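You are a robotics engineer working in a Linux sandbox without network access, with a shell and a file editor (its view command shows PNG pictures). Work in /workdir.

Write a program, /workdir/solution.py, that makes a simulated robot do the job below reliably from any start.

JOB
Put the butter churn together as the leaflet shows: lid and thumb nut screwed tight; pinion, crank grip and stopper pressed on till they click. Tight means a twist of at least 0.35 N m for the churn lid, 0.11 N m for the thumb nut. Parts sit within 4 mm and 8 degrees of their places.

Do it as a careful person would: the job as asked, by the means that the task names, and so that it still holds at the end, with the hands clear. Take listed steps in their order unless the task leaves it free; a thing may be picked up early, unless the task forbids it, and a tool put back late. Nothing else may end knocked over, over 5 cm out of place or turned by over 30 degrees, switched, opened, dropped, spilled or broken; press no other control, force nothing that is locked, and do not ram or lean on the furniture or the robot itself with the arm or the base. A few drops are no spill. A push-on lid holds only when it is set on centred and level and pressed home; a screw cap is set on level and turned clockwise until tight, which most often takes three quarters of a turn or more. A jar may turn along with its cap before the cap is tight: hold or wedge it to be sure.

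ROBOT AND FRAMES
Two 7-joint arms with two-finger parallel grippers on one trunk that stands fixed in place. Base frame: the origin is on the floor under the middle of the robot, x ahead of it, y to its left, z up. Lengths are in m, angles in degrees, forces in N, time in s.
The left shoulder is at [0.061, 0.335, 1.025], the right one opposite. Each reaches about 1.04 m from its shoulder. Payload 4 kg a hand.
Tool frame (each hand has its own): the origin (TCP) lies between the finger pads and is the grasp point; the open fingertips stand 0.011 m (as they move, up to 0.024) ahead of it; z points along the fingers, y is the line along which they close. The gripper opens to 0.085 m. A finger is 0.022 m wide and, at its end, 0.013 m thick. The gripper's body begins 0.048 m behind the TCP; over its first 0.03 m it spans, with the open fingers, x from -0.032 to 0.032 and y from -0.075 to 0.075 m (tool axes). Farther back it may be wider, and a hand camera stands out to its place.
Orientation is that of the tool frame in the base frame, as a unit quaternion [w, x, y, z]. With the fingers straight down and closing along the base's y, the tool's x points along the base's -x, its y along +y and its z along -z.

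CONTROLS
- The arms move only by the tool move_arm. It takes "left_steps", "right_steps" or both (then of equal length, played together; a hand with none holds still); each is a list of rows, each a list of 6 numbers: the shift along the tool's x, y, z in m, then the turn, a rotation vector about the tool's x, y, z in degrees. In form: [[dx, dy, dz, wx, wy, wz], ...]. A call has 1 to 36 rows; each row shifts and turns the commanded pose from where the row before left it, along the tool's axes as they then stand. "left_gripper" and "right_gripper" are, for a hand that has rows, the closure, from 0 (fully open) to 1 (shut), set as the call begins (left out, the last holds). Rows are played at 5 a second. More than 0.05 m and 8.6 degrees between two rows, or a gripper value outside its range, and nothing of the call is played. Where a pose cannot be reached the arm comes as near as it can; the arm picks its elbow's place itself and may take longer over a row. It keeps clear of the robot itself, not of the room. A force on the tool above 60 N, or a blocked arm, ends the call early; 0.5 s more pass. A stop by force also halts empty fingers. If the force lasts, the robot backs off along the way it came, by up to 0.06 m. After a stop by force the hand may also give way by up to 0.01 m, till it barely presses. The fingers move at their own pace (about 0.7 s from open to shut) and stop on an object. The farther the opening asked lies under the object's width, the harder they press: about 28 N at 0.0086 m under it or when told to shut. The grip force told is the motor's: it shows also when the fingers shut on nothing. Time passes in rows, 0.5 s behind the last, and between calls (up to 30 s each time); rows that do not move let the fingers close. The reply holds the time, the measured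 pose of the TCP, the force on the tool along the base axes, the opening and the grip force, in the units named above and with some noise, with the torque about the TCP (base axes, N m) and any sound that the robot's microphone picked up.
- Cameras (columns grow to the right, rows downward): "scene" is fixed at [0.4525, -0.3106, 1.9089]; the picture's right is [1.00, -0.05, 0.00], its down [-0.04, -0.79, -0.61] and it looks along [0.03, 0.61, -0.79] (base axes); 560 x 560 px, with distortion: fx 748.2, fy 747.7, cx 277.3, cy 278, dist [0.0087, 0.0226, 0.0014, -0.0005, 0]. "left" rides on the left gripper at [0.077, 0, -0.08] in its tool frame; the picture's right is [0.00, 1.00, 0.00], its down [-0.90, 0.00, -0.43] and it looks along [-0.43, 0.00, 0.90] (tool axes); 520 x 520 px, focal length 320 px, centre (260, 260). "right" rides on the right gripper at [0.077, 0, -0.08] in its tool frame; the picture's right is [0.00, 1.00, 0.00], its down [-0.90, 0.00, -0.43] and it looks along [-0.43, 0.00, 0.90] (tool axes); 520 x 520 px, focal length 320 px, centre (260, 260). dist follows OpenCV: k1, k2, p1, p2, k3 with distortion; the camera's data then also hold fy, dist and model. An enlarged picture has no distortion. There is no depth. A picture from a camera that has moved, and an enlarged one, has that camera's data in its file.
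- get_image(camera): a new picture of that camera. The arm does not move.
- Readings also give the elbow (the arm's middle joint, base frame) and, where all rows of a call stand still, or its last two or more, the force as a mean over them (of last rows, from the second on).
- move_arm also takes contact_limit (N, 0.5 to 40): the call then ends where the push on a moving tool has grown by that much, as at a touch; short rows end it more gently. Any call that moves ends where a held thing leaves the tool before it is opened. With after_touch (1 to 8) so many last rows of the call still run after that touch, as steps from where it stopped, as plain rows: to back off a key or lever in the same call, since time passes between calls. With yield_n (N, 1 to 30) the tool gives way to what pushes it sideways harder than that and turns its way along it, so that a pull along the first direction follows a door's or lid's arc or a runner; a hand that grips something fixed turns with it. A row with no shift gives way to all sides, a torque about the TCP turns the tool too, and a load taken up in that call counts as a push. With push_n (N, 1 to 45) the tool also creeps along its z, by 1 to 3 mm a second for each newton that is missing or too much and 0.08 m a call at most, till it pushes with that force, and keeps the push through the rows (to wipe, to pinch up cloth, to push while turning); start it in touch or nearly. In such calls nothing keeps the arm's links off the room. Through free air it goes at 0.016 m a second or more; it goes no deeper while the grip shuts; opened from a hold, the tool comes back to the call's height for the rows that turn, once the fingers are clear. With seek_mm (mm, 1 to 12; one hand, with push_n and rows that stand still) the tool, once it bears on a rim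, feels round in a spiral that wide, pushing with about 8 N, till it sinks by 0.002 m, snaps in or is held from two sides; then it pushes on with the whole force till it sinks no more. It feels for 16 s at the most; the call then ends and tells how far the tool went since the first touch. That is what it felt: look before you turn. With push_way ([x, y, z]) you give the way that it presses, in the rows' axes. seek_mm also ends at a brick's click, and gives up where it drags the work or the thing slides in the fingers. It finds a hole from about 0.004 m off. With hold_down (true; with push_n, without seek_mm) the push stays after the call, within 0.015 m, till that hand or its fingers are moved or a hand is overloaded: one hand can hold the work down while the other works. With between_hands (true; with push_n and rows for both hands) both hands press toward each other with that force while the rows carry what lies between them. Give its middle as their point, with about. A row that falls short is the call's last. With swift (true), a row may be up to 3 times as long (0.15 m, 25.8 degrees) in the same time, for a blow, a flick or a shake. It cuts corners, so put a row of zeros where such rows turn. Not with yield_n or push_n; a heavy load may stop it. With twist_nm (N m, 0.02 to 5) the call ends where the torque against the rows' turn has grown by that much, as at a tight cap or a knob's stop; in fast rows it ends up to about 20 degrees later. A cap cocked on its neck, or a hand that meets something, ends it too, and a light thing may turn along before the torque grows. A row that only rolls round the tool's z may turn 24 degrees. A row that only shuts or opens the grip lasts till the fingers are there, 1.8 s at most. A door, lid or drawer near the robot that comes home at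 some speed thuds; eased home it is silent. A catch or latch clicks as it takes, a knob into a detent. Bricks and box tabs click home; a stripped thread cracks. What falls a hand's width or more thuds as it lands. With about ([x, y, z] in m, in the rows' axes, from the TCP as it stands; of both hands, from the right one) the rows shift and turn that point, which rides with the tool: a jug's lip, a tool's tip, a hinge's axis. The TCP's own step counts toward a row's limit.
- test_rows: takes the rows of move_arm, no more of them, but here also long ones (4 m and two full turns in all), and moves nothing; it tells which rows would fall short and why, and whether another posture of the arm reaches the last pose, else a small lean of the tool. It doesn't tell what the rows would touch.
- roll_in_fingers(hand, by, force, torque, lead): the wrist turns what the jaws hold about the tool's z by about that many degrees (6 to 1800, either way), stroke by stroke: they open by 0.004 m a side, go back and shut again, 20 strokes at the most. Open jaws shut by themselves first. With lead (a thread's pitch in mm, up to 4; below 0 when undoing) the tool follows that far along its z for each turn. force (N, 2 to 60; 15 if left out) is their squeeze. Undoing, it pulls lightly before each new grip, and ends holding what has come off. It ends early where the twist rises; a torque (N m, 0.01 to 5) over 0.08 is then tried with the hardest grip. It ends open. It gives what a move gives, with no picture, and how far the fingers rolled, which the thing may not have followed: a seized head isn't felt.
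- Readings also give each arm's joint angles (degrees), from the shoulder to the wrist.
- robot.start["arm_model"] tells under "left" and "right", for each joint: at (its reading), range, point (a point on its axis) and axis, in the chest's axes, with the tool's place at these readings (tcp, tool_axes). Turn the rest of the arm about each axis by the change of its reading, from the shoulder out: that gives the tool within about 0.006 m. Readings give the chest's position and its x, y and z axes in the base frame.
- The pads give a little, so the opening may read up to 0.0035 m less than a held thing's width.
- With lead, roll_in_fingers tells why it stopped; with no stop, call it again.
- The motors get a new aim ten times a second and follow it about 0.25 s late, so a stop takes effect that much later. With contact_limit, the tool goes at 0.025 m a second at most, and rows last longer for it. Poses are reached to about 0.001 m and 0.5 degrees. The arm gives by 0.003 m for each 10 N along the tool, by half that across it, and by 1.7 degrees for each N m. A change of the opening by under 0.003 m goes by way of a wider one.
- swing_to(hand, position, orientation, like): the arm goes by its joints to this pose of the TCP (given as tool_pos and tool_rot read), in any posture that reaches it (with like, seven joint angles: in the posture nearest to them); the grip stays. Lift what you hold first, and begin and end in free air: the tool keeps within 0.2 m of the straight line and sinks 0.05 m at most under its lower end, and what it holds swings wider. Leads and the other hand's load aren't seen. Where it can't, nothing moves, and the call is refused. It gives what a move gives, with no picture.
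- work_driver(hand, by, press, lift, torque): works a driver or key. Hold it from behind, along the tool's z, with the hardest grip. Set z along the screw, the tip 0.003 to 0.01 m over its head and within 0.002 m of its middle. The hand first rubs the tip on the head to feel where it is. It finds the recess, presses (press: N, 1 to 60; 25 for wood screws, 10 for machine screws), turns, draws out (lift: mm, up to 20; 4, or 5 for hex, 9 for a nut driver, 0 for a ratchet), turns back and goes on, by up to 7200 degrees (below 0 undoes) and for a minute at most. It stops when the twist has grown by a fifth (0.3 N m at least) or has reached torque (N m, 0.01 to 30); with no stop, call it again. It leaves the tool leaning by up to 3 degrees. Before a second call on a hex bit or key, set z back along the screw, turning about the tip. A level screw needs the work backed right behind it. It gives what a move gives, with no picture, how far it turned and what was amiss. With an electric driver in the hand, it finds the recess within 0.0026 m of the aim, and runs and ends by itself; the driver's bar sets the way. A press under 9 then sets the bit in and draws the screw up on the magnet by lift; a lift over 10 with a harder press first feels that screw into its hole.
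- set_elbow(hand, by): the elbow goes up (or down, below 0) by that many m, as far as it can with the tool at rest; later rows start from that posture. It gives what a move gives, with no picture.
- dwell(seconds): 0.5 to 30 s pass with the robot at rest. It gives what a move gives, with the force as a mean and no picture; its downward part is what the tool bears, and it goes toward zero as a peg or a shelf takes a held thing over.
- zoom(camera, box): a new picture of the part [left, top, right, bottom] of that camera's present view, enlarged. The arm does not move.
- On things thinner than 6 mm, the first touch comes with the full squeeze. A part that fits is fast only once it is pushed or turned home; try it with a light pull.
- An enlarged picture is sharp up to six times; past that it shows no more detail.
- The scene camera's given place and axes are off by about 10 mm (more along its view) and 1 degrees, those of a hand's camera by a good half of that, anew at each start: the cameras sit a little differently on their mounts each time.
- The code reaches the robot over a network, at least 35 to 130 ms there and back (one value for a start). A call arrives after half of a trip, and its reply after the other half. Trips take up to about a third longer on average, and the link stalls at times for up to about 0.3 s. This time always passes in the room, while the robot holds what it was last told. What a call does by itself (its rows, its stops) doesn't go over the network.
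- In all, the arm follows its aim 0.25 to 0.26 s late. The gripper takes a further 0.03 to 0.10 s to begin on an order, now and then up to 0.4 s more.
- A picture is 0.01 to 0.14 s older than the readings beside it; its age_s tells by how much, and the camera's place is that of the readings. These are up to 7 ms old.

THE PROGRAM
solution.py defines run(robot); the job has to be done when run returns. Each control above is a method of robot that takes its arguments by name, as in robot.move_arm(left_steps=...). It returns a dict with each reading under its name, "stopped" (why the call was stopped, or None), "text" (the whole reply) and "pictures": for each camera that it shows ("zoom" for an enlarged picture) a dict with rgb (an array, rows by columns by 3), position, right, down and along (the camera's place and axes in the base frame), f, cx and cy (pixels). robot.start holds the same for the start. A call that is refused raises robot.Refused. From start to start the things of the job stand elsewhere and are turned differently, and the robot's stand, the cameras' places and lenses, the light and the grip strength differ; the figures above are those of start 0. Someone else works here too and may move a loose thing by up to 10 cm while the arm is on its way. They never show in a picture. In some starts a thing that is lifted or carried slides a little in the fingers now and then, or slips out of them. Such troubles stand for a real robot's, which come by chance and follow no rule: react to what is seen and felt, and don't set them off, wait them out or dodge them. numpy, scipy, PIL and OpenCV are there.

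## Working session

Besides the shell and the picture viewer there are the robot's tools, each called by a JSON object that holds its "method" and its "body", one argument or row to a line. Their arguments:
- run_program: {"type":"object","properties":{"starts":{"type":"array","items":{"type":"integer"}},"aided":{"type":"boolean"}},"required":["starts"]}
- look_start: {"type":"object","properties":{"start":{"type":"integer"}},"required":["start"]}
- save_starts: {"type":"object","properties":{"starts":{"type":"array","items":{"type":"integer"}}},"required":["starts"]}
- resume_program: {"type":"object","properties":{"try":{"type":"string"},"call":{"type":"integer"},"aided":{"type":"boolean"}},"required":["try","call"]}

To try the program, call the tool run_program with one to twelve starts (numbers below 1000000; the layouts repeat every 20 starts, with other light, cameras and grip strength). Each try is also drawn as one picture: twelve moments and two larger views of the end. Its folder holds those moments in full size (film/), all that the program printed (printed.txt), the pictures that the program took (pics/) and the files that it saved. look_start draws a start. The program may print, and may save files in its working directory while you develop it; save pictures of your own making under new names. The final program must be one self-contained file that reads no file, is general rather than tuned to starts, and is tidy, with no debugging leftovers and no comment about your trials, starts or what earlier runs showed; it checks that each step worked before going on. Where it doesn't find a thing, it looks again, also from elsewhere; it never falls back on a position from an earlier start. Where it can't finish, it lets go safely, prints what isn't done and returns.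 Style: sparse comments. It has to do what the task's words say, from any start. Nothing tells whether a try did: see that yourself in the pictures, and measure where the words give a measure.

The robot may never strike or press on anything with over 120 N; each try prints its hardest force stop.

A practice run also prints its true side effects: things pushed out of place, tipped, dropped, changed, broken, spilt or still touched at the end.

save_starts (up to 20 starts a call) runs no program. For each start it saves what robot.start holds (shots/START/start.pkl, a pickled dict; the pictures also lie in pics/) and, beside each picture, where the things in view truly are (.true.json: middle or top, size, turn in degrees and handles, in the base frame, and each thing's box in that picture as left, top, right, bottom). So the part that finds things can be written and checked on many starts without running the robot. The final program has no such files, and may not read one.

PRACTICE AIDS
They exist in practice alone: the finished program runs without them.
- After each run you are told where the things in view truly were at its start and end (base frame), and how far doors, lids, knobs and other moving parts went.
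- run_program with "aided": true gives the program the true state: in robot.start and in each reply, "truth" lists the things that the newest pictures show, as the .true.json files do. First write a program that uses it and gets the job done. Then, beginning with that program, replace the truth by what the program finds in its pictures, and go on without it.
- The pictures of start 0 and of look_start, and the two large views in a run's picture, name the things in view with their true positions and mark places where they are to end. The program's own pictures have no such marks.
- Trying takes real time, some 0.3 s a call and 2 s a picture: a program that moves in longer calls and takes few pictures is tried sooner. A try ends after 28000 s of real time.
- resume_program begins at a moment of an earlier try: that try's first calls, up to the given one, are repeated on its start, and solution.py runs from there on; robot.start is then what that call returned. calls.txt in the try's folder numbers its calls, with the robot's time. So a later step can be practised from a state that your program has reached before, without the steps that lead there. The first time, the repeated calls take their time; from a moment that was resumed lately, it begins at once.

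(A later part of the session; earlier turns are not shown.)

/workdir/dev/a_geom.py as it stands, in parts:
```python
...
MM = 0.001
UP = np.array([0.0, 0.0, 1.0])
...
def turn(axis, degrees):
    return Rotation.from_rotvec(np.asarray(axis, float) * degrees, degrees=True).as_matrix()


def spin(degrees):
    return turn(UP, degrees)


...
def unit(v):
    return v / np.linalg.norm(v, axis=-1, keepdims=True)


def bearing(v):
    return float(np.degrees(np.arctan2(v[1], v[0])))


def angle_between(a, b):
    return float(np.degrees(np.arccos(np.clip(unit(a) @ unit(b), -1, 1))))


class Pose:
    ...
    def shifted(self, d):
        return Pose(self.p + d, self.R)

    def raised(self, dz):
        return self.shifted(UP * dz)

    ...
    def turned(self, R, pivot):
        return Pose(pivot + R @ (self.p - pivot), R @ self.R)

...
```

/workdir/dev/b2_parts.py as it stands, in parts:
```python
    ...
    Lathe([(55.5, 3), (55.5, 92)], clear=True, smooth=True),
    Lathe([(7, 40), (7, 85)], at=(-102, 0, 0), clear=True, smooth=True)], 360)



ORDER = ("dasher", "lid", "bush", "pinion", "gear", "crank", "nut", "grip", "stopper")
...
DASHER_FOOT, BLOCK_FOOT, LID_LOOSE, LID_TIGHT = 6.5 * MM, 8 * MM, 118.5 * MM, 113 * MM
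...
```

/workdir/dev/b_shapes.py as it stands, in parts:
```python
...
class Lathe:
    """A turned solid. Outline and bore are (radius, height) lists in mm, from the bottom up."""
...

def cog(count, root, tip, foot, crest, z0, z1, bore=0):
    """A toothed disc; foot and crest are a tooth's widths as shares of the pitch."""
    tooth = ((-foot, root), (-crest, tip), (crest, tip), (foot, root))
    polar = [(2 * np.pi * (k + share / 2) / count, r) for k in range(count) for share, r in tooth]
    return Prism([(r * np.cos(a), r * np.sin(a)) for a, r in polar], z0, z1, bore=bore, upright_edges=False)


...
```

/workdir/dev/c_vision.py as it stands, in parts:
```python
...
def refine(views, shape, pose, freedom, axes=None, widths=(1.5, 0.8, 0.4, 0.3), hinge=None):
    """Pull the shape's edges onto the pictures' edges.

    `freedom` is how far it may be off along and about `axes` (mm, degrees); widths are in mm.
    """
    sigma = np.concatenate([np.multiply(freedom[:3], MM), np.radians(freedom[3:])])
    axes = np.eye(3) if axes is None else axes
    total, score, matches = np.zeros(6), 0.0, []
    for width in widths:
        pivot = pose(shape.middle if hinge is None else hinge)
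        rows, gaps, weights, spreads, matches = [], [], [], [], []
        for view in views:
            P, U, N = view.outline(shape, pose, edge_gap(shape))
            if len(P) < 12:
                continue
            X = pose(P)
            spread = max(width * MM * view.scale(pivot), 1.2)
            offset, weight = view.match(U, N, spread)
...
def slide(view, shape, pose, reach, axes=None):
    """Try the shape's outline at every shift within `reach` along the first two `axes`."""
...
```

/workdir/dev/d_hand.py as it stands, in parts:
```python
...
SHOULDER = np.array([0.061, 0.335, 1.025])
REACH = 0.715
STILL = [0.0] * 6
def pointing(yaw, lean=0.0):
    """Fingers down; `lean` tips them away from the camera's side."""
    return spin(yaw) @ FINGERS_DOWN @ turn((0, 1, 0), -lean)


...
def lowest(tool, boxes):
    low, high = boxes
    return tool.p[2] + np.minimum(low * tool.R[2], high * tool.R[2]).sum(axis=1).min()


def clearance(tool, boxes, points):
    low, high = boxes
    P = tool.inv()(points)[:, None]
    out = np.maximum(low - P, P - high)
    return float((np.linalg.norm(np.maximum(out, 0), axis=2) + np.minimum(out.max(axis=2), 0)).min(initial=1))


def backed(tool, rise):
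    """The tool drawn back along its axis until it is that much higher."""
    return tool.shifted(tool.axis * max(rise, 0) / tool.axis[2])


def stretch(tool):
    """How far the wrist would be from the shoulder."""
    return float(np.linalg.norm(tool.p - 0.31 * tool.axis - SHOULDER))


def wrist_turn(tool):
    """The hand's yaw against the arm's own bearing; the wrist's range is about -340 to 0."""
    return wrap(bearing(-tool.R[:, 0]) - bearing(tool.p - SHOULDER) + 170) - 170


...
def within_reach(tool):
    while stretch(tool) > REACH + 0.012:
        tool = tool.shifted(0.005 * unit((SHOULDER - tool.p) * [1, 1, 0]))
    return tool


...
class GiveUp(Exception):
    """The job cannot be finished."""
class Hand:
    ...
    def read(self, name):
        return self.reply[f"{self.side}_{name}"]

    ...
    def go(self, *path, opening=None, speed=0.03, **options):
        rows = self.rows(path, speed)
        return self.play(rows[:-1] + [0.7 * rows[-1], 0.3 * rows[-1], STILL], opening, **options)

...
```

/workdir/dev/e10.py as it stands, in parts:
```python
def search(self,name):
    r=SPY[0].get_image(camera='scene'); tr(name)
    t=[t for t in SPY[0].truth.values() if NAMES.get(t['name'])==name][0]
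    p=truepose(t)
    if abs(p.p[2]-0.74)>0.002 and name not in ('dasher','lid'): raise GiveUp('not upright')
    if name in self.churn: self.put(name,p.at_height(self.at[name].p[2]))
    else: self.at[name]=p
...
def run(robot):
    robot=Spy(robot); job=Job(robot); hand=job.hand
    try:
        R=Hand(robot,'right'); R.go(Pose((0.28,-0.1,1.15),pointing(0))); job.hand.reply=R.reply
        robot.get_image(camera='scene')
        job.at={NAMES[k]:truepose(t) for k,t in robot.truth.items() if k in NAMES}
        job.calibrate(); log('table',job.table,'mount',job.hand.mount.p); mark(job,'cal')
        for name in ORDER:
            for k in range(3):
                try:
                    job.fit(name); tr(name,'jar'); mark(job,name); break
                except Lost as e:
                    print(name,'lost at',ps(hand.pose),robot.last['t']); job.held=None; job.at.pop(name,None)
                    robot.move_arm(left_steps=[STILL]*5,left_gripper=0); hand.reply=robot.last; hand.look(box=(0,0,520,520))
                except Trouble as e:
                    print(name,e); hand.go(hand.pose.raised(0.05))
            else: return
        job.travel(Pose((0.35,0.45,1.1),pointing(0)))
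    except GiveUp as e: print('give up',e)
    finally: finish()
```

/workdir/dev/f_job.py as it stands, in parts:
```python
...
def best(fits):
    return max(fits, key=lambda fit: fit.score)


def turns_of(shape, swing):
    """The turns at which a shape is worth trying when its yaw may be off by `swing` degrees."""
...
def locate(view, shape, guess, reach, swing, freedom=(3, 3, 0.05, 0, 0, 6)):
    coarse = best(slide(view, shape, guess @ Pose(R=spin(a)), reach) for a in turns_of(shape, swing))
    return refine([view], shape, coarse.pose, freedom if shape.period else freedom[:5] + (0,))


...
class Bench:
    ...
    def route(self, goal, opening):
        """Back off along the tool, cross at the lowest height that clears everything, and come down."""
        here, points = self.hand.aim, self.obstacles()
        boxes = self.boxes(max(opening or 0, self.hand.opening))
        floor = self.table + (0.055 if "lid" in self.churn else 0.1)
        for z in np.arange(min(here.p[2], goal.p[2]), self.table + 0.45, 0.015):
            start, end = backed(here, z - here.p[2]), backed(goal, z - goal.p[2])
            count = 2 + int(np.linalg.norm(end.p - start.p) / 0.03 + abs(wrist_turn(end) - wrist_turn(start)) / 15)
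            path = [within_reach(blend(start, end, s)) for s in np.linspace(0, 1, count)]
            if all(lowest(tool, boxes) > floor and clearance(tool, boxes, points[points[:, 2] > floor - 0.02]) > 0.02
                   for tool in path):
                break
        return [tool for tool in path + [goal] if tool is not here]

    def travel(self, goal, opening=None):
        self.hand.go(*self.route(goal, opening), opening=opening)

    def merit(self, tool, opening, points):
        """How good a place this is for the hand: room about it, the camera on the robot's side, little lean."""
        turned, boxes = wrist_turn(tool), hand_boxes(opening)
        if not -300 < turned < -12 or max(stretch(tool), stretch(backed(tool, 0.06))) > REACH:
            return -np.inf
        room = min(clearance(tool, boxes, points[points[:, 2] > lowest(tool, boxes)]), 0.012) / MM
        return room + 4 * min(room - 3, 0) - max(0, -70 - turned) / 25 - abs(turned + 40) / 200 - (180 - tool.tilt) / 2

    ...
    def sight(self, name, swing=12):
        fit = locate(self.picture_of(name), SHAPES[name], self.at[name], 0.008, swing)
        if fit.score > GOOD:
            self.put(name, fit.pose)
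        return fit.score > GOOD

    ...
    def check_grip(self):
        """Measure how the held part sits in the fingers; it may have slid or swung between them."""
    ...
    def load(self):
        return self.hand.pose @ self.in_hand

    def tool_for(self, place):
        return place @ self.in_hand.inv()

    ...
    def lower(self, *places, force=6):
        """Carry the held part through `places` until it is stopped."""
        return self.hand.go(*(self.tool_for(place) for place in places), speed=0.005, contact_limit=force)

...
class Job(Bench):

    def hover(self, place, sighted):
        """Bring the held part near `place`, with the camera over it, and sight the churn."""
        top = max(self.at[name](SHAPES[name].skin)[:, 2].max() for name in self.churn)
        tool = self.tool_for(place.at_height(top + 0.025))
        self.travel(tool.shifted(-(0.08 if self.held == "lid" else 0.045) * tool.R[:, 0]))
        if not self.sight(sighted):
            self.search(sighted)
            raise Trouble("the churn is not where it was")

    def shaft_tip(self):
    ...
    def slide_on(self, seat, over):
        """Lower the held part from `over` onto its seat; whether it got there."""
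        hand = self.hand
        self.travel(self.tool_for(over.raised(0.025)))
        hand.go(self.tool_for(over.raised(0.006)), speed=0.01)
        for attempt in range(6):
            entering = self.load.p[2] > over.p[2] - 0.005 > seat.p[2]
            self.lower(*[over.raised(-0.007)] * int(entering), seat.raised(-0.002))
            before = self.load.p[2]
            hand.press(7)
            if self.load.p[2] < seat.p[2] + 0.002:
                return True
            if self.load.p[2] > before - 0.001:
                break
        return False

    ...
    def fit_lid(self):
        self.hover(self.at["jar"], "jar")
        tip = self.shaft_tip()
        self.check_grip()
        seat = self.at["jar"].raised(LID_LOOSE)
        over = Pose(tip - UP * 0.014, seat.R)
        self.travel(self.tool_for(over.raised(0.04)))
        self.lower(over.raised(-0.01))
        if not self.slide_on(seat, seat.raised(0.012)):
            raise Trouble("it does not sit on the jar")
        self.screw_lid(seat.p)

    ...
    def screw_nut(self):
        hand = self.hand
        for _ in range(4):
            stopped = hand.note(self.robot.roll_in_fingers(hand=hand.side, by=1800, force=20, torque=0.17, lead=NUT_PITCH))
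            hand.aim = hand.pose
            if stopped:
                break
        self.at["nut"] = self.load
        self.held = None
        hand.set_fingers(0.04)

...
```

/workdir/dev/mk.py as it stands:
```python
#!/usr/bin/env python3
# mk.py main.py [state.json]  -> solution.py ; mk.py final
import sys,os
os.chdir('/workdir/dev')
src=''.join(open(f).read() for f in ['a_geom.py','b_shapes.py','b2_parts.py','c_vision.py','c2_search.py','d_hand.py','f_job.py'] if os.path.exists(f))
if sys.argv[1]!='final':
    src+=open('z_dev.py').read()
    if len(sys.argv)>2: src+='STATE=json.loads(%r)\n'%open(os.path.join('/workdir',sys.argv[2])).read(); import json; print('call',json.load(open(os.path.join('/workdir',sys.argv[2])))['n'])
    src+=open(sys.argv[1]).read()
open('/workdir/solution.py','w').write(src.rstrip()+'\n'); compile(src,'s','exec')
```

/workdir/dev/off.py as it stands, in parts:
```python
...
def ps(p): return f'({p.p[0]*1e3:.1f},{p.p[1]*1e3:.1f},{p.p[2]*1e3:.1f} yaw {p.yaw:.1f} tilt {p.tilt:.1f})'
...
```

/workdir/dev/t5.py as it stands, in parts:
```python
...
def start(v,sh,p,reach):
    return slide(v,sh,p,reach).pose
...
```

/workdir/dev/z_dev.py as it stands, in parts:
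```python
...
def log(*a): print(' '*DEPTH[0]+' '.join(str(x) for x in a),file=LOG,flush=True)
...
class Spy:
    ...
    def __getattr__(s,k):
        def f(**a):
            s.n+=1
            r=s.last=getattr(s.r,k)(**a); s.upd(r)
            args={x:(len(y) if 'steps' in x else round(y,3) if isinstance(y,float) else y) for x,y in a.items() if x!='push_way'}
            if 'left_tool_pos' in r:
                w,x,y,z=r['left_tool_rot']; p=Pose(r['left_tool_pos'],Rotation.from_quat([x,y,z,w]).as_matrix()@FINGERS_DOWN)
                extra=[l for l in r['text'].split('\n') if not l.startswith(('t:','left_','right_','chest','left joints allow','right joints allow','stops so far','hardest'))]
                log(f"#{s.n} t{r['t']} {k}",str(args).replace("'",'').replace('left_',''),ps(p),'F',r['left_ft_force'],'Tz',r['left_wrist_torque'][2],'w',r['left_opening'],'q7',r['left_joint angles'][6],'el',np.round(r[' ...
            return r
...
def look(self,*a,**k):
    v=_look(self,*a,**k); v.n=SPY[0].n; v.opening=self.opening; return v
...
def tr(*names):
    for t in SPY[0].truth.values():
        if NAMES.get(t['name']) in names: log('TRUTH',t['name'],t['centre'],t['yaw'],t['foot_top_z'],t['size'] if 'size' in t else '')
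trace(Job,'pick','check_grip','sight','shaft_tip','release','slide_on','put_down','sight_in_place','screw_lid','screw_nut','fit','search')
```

View /workdir/v/a.png

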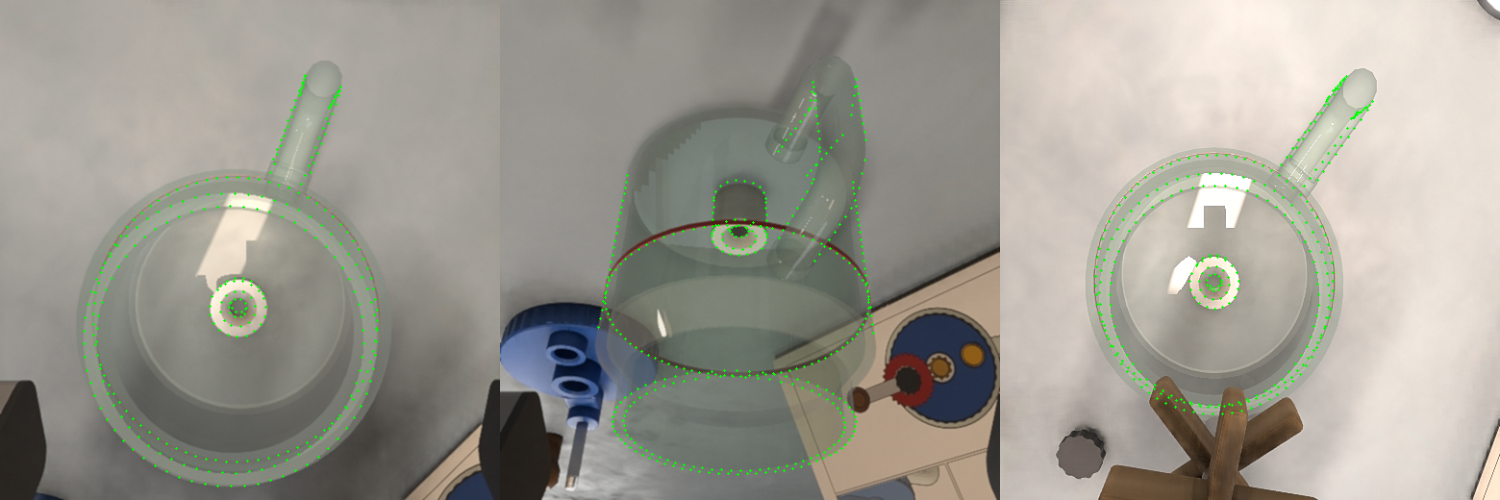

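```bash
cd /workdir; python3 - <<'E'
import re
def sub(f,a,b,cnt=1):
    s=open(f).read(); assert s.count(a)>=1,(f,a); open(f,'w').write(s.replace(a,b) if cnt==0 else s.replace(a,b,cnt))
sub('dev/b_shapes.py','''def cog(''','''def glass_tube(radius, *path):
    """Straight pieces between (x, z) points."""
    return [Lathe([(radius, 0), (radius, np.hypot(x1 - x0, z1 - z0))], at=(x0, 0, z0), clear=True, smooth=True,
                  R=turn((0, 1, 0), bearing((z1 - z0, x1 - x0)))) for (x0, z0), (x1, z1) in zip(path, path[1:])]


def cog(''')
sub('dev/b2_parts.py','''    Lathe([(7, 40), (7, 85)], at=(-102, 0, 0), clear=True, smooth=True)], 360)


''','''    *glass_tube(7.2, (-60, 27), (-91, 27), (-100, 38), (-100, 74), (-91, 85), (-60, 85))], 360)
''')
sub('dev/c_vision.py','pose(shape.middle if hinge is None else hinge)','pose(shape.middle * UP if hinge is None else hinge)')
sub('dev/d_hand.py','''def wrist_turn(tool):''','''def wrist_bend(tool):
    """The angle between forearm and tool, with the elbow as high as it goes."""
    span = min(stretch(tool), UPPER_ARM + FOREARM)
    along = unit(tool.p - TOOL_LENGTH * tool.axis - SHOULDER)
    run = (span ** 2 + FOREARM ** 2 - UPPER_ARM ** 2) / (2 * span)
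    drop = np.sqrt(max(FOREARM ** 2 - run ** 2, 0))
    return angle_between(run * along - drop * unit(UP - along * along[2]), tool.axis)


def reachable(tool, spare=0.0):
    return 0.33 < stretch(tool) < REACH - spare and wrist_bend(tool) < 112


def wrist_turn(tool):''')
sub('dev/d_hand.py','tool.p - 0.31 * tool.axis','tool.p - TOOL_LENGTH * tool.axis')
sub('dev/d_hand.py','REACH = 0.715','UPPER_ARM, FOREARM, TOOL_LENGTH, REACH = 0.421, 0.314, 0.31, 0.727')
sub('dev/d_hand.py','''    while stretch(tool) > REACH + 0.012:
        tool = tool.shifted(0.005 * unit((SHOULDER - tool.p) * [1, 1, 0]))
    return tool
''','''    """The nearest pose that the arm can take: less lean toward the shoulder, else nearer or farther."""
    for _ in range(60):
        if reachable(tool):
            break
        out = unit((tool.p - SHOULDER) * [1, 1, 0])
        if stretch(tool) < 0.4:
            tool = tool.shifted(0.005 * out)
        elif tool.axis @ out < -0.01:
            tool = tool.turned(turn(np.cross(out, UP), 1), tool.p)
        else:
            tool = tool.shifted(-0.005 * out)
    return tool


def way_out(tool, rise):
    """Poses that draw the tool back along its axis, as far as the arm lets it."""
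    return [within_reach(backed(tool, r)) for r in np.linspace(0, rise, 2 + int(max(rise, 0) / 0.06))[1:]]
''')
sub('dev/f_job.py','''        return [tool for tool in path + [goal] if tool is not here]
''','''        return way_out(here, z - here.p[2])[:-1] + path + way_out(goal, z - goal.p[2])[-2::-1] + [goal]
''')
sub('dev/f_job.py','''        if not -300 < turned < -12 or max(stretch(tool), stretch(backed(tool, 0.06))) > REACH:
            return -np.inf
        room = min(clearance(tool, boxes, points[points[:, 2] > lowest(tool, boxes)]), 0.012) / MM
''','''        if not (-300 < turned < -12 and reachable(tool, 0.012) and reachable(backed(tool, 0.06), 0.012)):
            return -np.inf
        near = points[np.linalg.norm(points - tool.p, axis=1) < 0.3]
        room = min(0.012, *(clearance(pose, boxes, near[near[:, 2] > lowest(pose, boxes)])
                            for pose in [tool] + way_out(tool, self.table + 0.24 - tool.p[2]))) / MM
''')
sub('dev/f_job.py','''    coarse = best(slide(view, shape, guess @ Pose(R=spin(a)), reach) for a in turns_of(shape, swing))
''','''    coarse = best(slide(view, shape, guess @ Pose(R=spin(a)), reach) for a in turns_of(shape, swing))
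''')
sub('dev/f_job.py','''    def hover(self, place, sighted):''','''    def hover(self, place, sighted, swing=12):''')
sub('dev/f_job.py','''        if not self.sight(sighted):''','''        if not self.sight(sighted, swing):''')
sub('dev/f_job.py','''        self.hover(self.at["jar"], "jar")
        tip = self.shaft_tip()
        self.check_grip()
        seat = self.at["jar"].raised(LID_LOOSE)
''','''        self.hover(self.at["jar"], "jar", 0)
        tip = self.shaft_tip()
        self.check_grip()
        seat = self.at["jar"] @ Pose(UP * LID_LOOSE, spin(-6))
''')
sub('dev/f_job.py','''        self.travel(self.tool_for(over.raised(0.04)))
        self.lower(over.raised(-0.01))
        if not self.slide_on(seat, seat.raised(0.012)):''','''        if not self.slide_on(seat, over):''')
sub('dev/f_job.py','''        self.travel(self.tool_for(over.raised(0.025)))
        hand.go(self.tool_for(over.raised(0.006)), speed=0.01)
''','''        if np.linalg.norm(self.load.p[:2] - over.p[:2]) > 0.005:
            self.travel(self.tool_for(over.raised(0.04)))
        hand.go(self.tool_for(over.raised(0.02 if self.held == "lid" else 0.006)), speed=0.01)
''')
sub('dev/f_job.py','torque=0.17, lead','torque=0.16, lead')
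E
cat > dev/t7.py <<'E'
exec(open('/workdir/dev/off.py').read())
import re
# check wrist_bend vs logged joint 6? (only q7 logged) -> use starts
for s in (0,2,5):
    d=pickle.load(open(f'/workdir/shots/{s}/start.pkl','rb'))
    w,x,y,z=d['left_tool_rot']; p=Pose(d['left_tool_pos'],Rotation.from_quat([x,y,z,w]).as_matrix())
    print(wrist_bend(p),d['left_joint angles'],stretch(p))
t=Pose((0.62,0.38,0.77),pointing(-20,-24))
for p in [t]+way_out(t,0.24): print(ps(p),round(wrist_bend(p)),round(stretch(p),3))
E
python3 dev/t7.py; grep -n "fit nut" -A40 runs/019_start2/log.txt | cut -c1-200
```

```text
87.80432910862798 [10.7, 15.4, 49.6, 80.7, -11.7, 89.3, -141.9] 0.5676612458147906
69.78175509024976 [-3.4, 3.5, 26.5, 107.0, -1.7, 69.9, -149.6] 0.4469394813618507
80.51647993426727 [-28.4, 19.2, 17.9, 80.7, -5.9, 81.0, -133.7] 0.5636291777401168
(620.0,380.0,770.0 yaw 160.0 tilt 156.0) 89 0.678
(640.1,372.7,818.0 yaw 160.0 tilt 156.0) 99 0.702
(660.2,365.4,866.0 yaw 160.2 tilt 156.9) 110 0.724
(680.2,358.1,914.0 yaw 161.0 tilt 162.3) 110 0.726
(700.3,350.8,962.0 yaw 161.6 tilt 168.6) 105 0.723
(720.4,343.5,1010.0 yaw 161.8 tilt 171.7) 104 0.725
237:> fit nut
238- > pick nut
239-  #142 t252.4 move_arm {steps: 14, gripper: 0.415} (621.6,347.3,834.9 yaw -30.1 tilt 16.0) F [0.4, 0.6, 0.0] Tz -0.03 w 0.0498 q7 -141.7 el [0.41, 0.25, 1.25]
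240-  > sight nut
241-   locate ['nut'] Fit(601.5,358.4,740.0 yaw 57.3 tilt 0.0) s=0.77
242-  < sight True 
243-  #144 t254.0 move_arm {steps: 3} (617.0,349.7,814.3 yaw -30.1 tilt 15.9) F [-0.3, 0.4, -0.6] Tz 0.0 w 0.0498 q7 -141.3 el [0.41, 0.25, 1.24]
244-  #145 t256.8 move_arm {steps: 11, contact_limit: 6} (606.4,355.6,775.0 yaw -30.1 tilt 16.0) F [-0.3, -0.3, 0.0] Tz 0.0 w 0.0498 q7 -140.5 el [0.42, 0.25, 1.24]
245-  #146 t257.9 move_arm {steps: 1, gripper: 1.0} (607.0,355.5,774.6 yaw -30.2 tilt 16.1) F [0.7, -0.2, 0.2] Tz 0.01 w 0.0003 q7 -140.4 el [0.42, 0.25, 1.23]
246-  #147 t259.1 move_arm {steps: 1, gripper: 0.439} (607.0,355.4,774.8 yaw -30.2 tilt 16.1) F [0.0, 0.1, 0.2] Tz -0.01 w 0.0476 q7 -140.4 el [0.42, 0.25, 1.23]
247- ! pick Trouble('the fingers missed it')
248-! fit Trouble('the fingers missed it')
249-#148 t260.4 move_arm {steps: 4} (607.0,355.5,824.5 yaw -30.2 tilt 16.1) F [-0.3, 0.0, 0.5] Tz 0.0 w 0.0476 q7 -140.3 el [0.4, 0.25, 1.26]
250:> fit nut
251- > pick nut
252-  #149 t263.8 move_arm {steps: 11, gripper: 0.415} (622.1,347.1,834.3 yaw -29.9 tilt 16.0) F [-0.2, 0.5, 0.1] Tz -0.02 w 0.0499 q7 -141.4 el [0.41, 0.25, 1.25]
253-  > sight nut
254-   locate ['nut'] Fit(596.8,351.2,740.0 yaw 49.0 tilt 0.0) s=0.06
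255-  < sight False 
256- ! pick Trouble('it is not where it was')
257-! fit Trouble('it is not where it was')
258-#151 t265.7 move_arm {steps: 4} (621.7,348.0,884.8 yaw -29.9 tilt 15.9) F [0.0, 0.5, -0.7] Tz -0.01 w 0.0499 q7 -141.3 el [0.4, 0.26, 1.26]
259:> fit nut
260- TRUTH thumb nut [0.666, 0.417, 0.751] 59.0 [0.74, 0.762] [0.028, 0.028, 0.022]
261- > pick nut
262-  #153 t274.3 move_arm {steps: 36, gripper: 0.415} (668.9,319.6,925.4 yaw 122.1 tilt 29.5) F [-1.0, -0.4, 0.3] Tz 0.0 w 0.0499 q7 51.7 el [0.44, 0.26, 1.18]
263-  #154 t276.4 move_arm {steps: 8, gripper: 0.415} (683.3,369.9,834.7 yaw 110.1 tilt 32.0) F [0.2, 0.3, 0.1] Tz 0.01 w 0.0499 q7 57.1 el [0.45, 0.27, 1.18]
264-  > sight nut
265-   locate ['nut'] Fit(664.6,418.8,740.0 yaw 59.0 tilt 0.0) s=0.86
266-  < sight True 
267-  #156 t278.2 move_arm {steps: 3} (677.8,383.7,814.3 yaw 109.9 tilt 32.0) F [-0.7, -0.5, 0.1] Tz 0.0 w 0.0499 q7 56.1 el [0.44, 0.28, 1.19]
268-  #157 t281.1 move_arm {steps: 12, contact_limit: 6} (669.6,407.1,774.1 yaw 109.9 tilt 32.1) F [0.1, 0.0, 0.0] Tz -0.05 w 0.0499 q7 54.4 el [0.45, 0.28, 1.18]
269-  #158 t282.3 move_arm {steps: 1, gripper: 1.0} (669.6,407.1,774.1 yaw 109.9 tilt 32.1) F [-0.3, -0.4, 0.2] Tz 0.01 w 0.0271 q7 54.4 el [0.45, 0.28, 1.18]
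270-  #159 t283.9 move_arm {steps: 5} (669.1,407.1,804.4 yaw 109.8 tilt 32.1) F [0.6, 0.1, 0.3] Tz 0.0 w 0.0271 q7 55.7 el [0.44, 0.29, 1.2]
271-  > check_grip
272-  < check_grip Fit(664.7,419.2,771.0 yaw 59.5 tilt 0.6) s=0.92 in_hand (-8.7,0.4,-35.1 yaw -54.7 tilt 32.1)
273- > put_down
274-  #161 t287.7 move_arm {steps: 36} (635.5,325.5,968.5 yaw 130.8 tilt 31.9) F [0.1, -0.1, 0.1] Tz -0.01 w 0.0271 q7 50.7 el [0.43, 0.24, 1.2] left hand out of reach, approached as far as the arm ca
275- ! put_down Trouble('out of reach')
276-! fit Trouble('out of reach')
277-#162 t288.6 move_arm {steps: 4} (634.3,326.2,974.1 yaw 130.8 tilt 31.8) F [0.0, 0.1, 0.0] Tz -0.03 w 0.0271 q7 50.9 el [0.43, 0.24, 1.21] left hand out of reach, approached as far as the arm can: 
```

```bash
cd /workdir; python3 - <<'E'
s=open('dev/z_dev.py').read()
s=s.replace("log('TRUTH',t['name'],t['centre'],t['yaw'],t['foot_top_z'],t['size'] if 'size' in t else '')","log('TRUTH',t['name'],t['centre'],t['yaw'],'tilt',t.get('tilt'),t['foot_top_z'],t['size'] if 'size' in t else '')")
s=s.replace("*[e[:260] for e in extra])","*[e[:400] for e in extra])")
open('dev/z_dev.py','w').write(s)
s=open('dev/e10.py').read()
s=s.replace("""hand.reply=robot.last; hand.look(box=(0,0,520,520))""","""hand.reply=robot.last; hand.look(box=(0,0,520,520))
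                    job.travel(Pose((0.3,0.4,1.1),pointing(0)))""")
s=s.replace("raise GiveUp('not upright')","raise GiveUp(f'not upright {t}')")
s=s.replace("""    except GiveUp as e: print('give up',e)""","""        robot.get_image(camera='scene'); tr(*ORDER,'jar'); print('done',robot.last['t'])
    except GiveUp as e: print('give up',e)""")
open('dev/e10.py','w').write(s)
E
dev/mk.py e10.py
```

```text
(no output)
```

{"method": "run_program", "body": {
  "starts": [0,1,3,4,5,6],
  "aided": true
}}

```text
start 0: the program ran to its end; ended at 358 s after 219 calls; force stops 0; side effects: churn bush is still touched; picture: runs/020_start0/film.png
truly, at the start (base frame, m): churn jar middle [0.559, 0.545, 0.802], turned -41.0 degrees; churn dasher middle [0.431, 0.673, 0.829], turned 10.0 degrees; shaft bush middle [0.323, 0.51, 0.75], turned 50.0 degrees; drive gear middle [0.275, 0.688, 0.752], turned 51.0 degrees; churn crank middle [0.519, 0.332, 0.756], turned -53.0 degrees; churn lid middle [0.679, 0.374, 0.782], turned -22.0 degrees; pinion gear middle [0.406, 0.561, 0.75], turned 73.0 degrees; thumb nut middle [0.602, 0.255, 0.751], turned 55.0 degrees; crank grip middle [0.802, 0.265, 0.762], turned 57.0 degrees; stopper middle [0.377, 0.773, 0.754], turned 35.0 degrees; dasher block middle [0.431, 0.673, 0.754], turned 10.0 degrees
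truly, at the end (base frame, m): churn jar middle [0.565, 0.543, 0.802], turned -49.0 degrees; churn dasher middle [0.582, 0.523, 0.828], turned -17.0 degrees; shaft bush middle [0.294, 0.476, 0.831], turned -9.0 degrees; drive gear middle [0.275, 0.688, 0.752], turned 51.0 degrees; churn crank middle [0.519, 0.332, 0.756], turned -53.0 degrees; churn lid middle [0.582, 0.523, 0.896], turned -47.0 degrees; pinion gear middle [0.406, 0.561, 0.75], turned 73.0 degrees; thumb nut middle [0.602, 0.255, 0.751], turned 55.0 degrees; crank grip middle [0.802, 0.265, 0.762], turned 57.0 degrees; stopper middle [0.377, 0.773, 0.754], turned 35.0 degrees; dasher block middle [0.431, 0.673, 0.754], turned 10.0 degrees
lid lost at (680.6,374.4,815.8 yaw 158.2 tilt 179.7) 73.0
bush it cannot be grasped squarely
bush it cannot be grasped squarely
bush it cannot be grasped squarely

start 1: the program crashed; ended at 544 s after 224 calls; force stops 0; side effects: none; picture: runs/020_start1/film.png
truly, at the start (base frame, m): churn jar middle [0.516, 0.508, 0.802], turned -27.0 degrees; churn dasher middle [0.478, 0.706, 0.829], turned 63.0 degrees; shaft bush middle [0.437, 0.431, 0.75], turned 46.0 degrees; drive gear middle [0.308, 0.642, 0.752], turned 51.0 degrees; churn crank middle [0.533, 0.284, 0.756], turned -44.0 degrees; churn lid middle [0.701, 0.391, 0.782], turned -45.0 degrees; pinion gear middle [0.339, 0.543, 0.75], turned 77.0 degrees; thumb nut middle [0.651, 0.267, 0.751], turned 40.0 degrees; crank grip middle [0.79, 0.261, 0.762], turned 10.0 degrees; stopper middle [0.451, 0.785, 0.754], turned 11.0 degrees; dasher block middle [0.478, 0.706, 0.754], turned 63.0 degrees; churn leaflet middle [0.769, 0.737, 0.873], turned -41.0 degrees
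truly, at the end (base frame, m): churn jar middle [0.517, 0.507, 0.802], turned -28.0 degrees; churn dasher middle [0.54, 0.495, 0.828], turned 39.0 degrees; shaft bush middle [0.541, 0.495, 0.883], turned -10.0 degrees; drive gear middle [0.572, 0.479, 0.906], turned 16.0 degrees; churn crank middle [0.594, 0.458, 0.934], turned -45.0 degrees; churn lid middle [0.541, 0.495, 0.896], turned -26.0 degrees; pinion gear middle [0.54, 0.495, 0.904], turned 64.0 degrees; thumb nut middle [0.573, 0.479, 0.942], turned -60.0 degrees; crank grip middle [0.616, 0.436, 0.951], turned 25.0 degrees; stopper middle [0.51, 0.51, 0.885], turned -26.0 degrees
Traceback (most recent call last):
  File "solution.py", line 1167, in run
    robot.get_image(camera='scene'); tr(*ORDER,'jar'); print('done',robot.last['t'])
                                                                    ~~~~~~~~~~^^^^^
KeyError: 't'

start 3: the program crashed; ended at 524 s after 207 calls; force stops 0; side effects: none; picture: runs/020_start3/film.png
truly, at the start (base frame, m): churn jar middle [0.5, 0.498, 0.802], turned -43.0 degrees; churn dasher middle [0.504, 0.675, 0.829], turned 28.0 degrees; shaft bush middle [0.323, 0.487, 0.75], turned 31.0 degrees; drive gear middle [0.276, 0.625, 0.752], turned 40.0 degrees; churn crank middle [0.583, 0.3, 0.756], turned -61.0 degrees; churn lid middle [0.716, 0.381, 0.782], turned -35.0 degrees; pinion gear middle [0.402, 0.657, 0.75], turned 23.0 degrees; thumb nut middle [0.517, 0.287, 0.751], turned 30.0 degrees; crank grip middle [0.617, 0.214, 0.762], turned 52.0 degrees; stopper middle [0.472, 0.752, 0.754], turned 75.0 degrees; dasher block middle [0.504, 0.675, 0.754], turned 28.0 degrees
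truly, at the end (base frame, m): churn jar middle [0.504, 0.502, 0.802], turned -50.0 degrees; churn dasher middle [0.521, 0.481, 0.828], turned 3.0 degrees; shaft bush middle [0.521, 0.481, 0.883], turned 20.0 degrees; drive gear middle [0.546, 0.455, 0.906], turned -3.0 degrees; churn crank middle [0.559, 0.428, 0.934], turned -65.0 degrees; churn lid middle [0.521, 0.481, 0.896], turned -47.0 degrees; pinion gear middle [0.521, 0.481, 0.904], turned 3.0 degrees; thumb nut middle [0.546, 0.455, 0.942], turned -80.0 degrees; crank grip middle [0.572, 0.4, 0.951], turned 44.0 degrees; stopper middle [0.498, 0.506, 0.885], turned 22.0 degrees; dasher block middle [0.504, 0.675, 0.754], turned 28.0 degrees
bush the fingers missed it
bush it is not where it was
Traceback (most recent call last):
  File "solution.py", line 1167, in run
    robot.get_image(camera='scene'); tr(*ORDER,'jar'); print('done',robot.last['t'])
                                                                    ~~~~~~~~~~^^^^^
KeyError: 't'

start 4: the program ran to its end; ended at 190 s after 106 calls; force stops 0; side effects: churn bush on the floor; picture: runs/020_start4/film.png
truly, at the start (base frame, m): churn jar middle [0.562, 0.542, 0.802], turned -17.0 degrees; churn dasher middle [0.425, 0.644, 0.829], turned 74.0 degrees; shaft bush middle [0.358, 0.429, 0.75], turned 74.0 degrees; drive gear middle [0.299, 0.68, 0.752], turned 55.0 degrees; churn crank middle [0.561, 0.274, 0.756], turned 3.0 degrees; churn lid middle [0.681, 0.406, 0.782], turned -34.0 degrees; pinion gear middle [0.429, 0.482, 0.75], turned 82.0 degrees; thumb nut middle [0.734, 0.306, 0.751], turned 8.0 degrees; crank grip middle [0.66, 0.157, 0.762], turned 79.0 degrees; stopper middle [0.327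, 0.612, 0.754], turned 32.0 degrees; dasher block middle [0.425, 0.644, 0.754], turned 74.0 degrees
truly, at the end (base frame, m): churn jar middle [0.569, 0.543, 0.802], turned -26.0 degrees; churn dasher middle [0.593, 0.531, 0.828], turned 50.0 degrees; shaft bush middle [0.548, 0.401, 0.011], turned 32.0 degrees; drive gear middle [0.299, 0.68, 0.752], turned 55.0 degrees; churn crank middle [0.561, 0.274, 0.756], turned 3.0 degrees; churn lid middle [0.593, 0.531, 0.896], turned -24.0 degrees; pinion gear middle [0.429, 0.482, 0.75], turned 82.0 degrees; thumb nut middle [0.734, 0.306, 0.751], turned 8.0 degrees; crank grip middle [0.66, 0.157, 0.762], turned 79.0 degrees; stopper middle [0.327, 0.612, 0.754], turned 32.0 degrees; dasher block middle [0.425, 0.644, 0.754], turned 74.0 degrees
lid it is not where it was
lid it is not where it was
bush it is not where it was
give up not upright {'name': 'shaft bush', 'centre': [0.548, 0.401, 0.011], 'size': [0.027, 0.026, 0.02], 'yaw': 32.0, 'tilt': 65, 'foot_top_z': [-0.009, 0.03]}

start 5: the program crashed; ended at 520 s after 208 calls; force stops 0; side effects: none; picture: runs/020_start5/film.png
truly, at the start (base frame, m): churn jar middle [0.577, 0.522, 0.802], turned -26.0 degrees; churn dasher middle [0.409, 0.611, 0.829], turned 72.0 degrees; shaft bush middle [0.459, 0.426, 0.75], turned 28.0 degrees; drive gear middle [0.305, 0.648, 0.752], turned 33.0 degrees; churn crank middle [0.539, 0.301, 0.756], turned -50.0 degrees; churn lid middle [0.683, 0.368, 0.782], turned -27.0 degrees; pinion gear middle [0.349, 0.521, 0.75], turned 49.0 degrees; thumb nut middle [0.61, 0.241, 0.751], turned 29.0 degrees; crank grip middle [0.82, 0.335, 0.762], turned 49.0 degrees; stopper middle [0.328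, 0.719, 0.754], turned 75.0 degrees; dasher block middle [0.409, 0.611, 0.754], turned 72.0 degrees; churn leaflet middle [0.697, 0.76, 0.873], turned -47.0 degrees
truly, at the end (base frame, m): churn jar middle [0.578, 0.524, 0.802], turned -28.0 degrees; churn dasher middle [0.602, 0.512, 0.828], turned 48.0 degrees; shaft bush middle [0.602, 0.512, 0.883], turned 34.0 degrees; drive gear middle [0.634, 0.495, 0.906], turned -9.0 degrees; churn crank middle [0.656, 0.474, 0.934], turned -44.0 degrees; churn lid middle [0.602, 0.511, 0.896], turned -27.0 degrees; pinion gear middle [0.602, 0.512, 0.904], turned 53.0 degrees; thumb nut middle [0.634, 0.495, 0.942], turned -72.0 degrees; crank grip middle [0.678, 0.453, 0.951], turned -42.0 degrees; stopper middle [0.572, 0.527, 0.885], turned 24.0 degrees; dasher block middle [0.408, 0.611, 0.754], turned 72.0 degrees
Traceback (most recent call last):
  File "solution.py", line 1167, in run
    robot.get_image(camera='scene'); tr(*ORDER,'jar'); print('done',robot.last['t'])
                                                                    ~~~~~~~~~~^^^^^
KeyError: 't'

start 6: the program ran to its end; ended at 174 s after 104 calls; force stops 0; side effects: churn lid is still touched; picture: runs/020_start6/film.png
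truly, at the start (base frame, m): churn jar middle [0.5, 0.509, 0.802], turned -45.0 degrees; churn dasher middle [0.527, 0.688, 0.829], turned 25.0 degrees; shaft bush middle [0.421, 0.4, 0.75], turned 36.0 degrees; drive gear middle [0.394, 0.639, 0.752], turned 78.0 degrees; churn crank middle [0.58, 0.294, 0.756], turned -39.0 degrees; churn lid middle [0.708, 0.418, 0.782], turned -22.0 degrees; pinion gear middle [0.326, 0.54, 0.75], turned 72.0 degrees; thumb nut middle [0.527, 0.251, 0.751], turned 47.0 degrees; crank grip middle [0.785, 0.32, 0.762], turned 28.0 degrees; stopper middle [0.337, 0.677, 0.754], turned 66.0 degrees; dasher block middle [0.527, 0.688, 0.754], turned 25.0 degrees; churn leaflet middle [0.744, 0.755, 0.873], turned -38.0 degrees
truly, at the end (base frame, m): churn jar middle [0.5, 0.509, 0.802], turned -45.0 degrees; churn dasher middle [0.518, 0.49, 0.828], turned -2.0 degrees; shaft bush middle [0.421, 0.4, 0.75], turned 36.0 degrees; drive gear middle [0.394, 0.639, 0.752], turned 78.0 degrees; churn crank middle [0.58, 0.294, 0.756], turned -39.0 degrees; churn lid middle [0.634, 0.442, 0.859], turned -30.0 degrees; pinion gear middle [0.326, 0.54, 0.75], turned 72.0 degrees; thumb nut middle [0.527, 0.251, 0.751], turned 47.0 degrees; crank grip middle [0.785, 0.32, 0.762], turned 28.0 degrees; stopper middle [0.337, 0.677, 0.754], turned 66.0 degrees; dasher block middle [0.527, 0.688, 0.754], turned 25.0 degrees; churn leaflet middle [0.744, 0.755, 0.873], turned -38.0 degrees
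lid lost at (653.3,428.6,925.0 yaw 148.6 tilt 179.3) 75.4
lid lost at (632.3,439.0,812.7 yaw 114.7 tilt 179.8) 95.5
lid it cannot be grasped squarely
```

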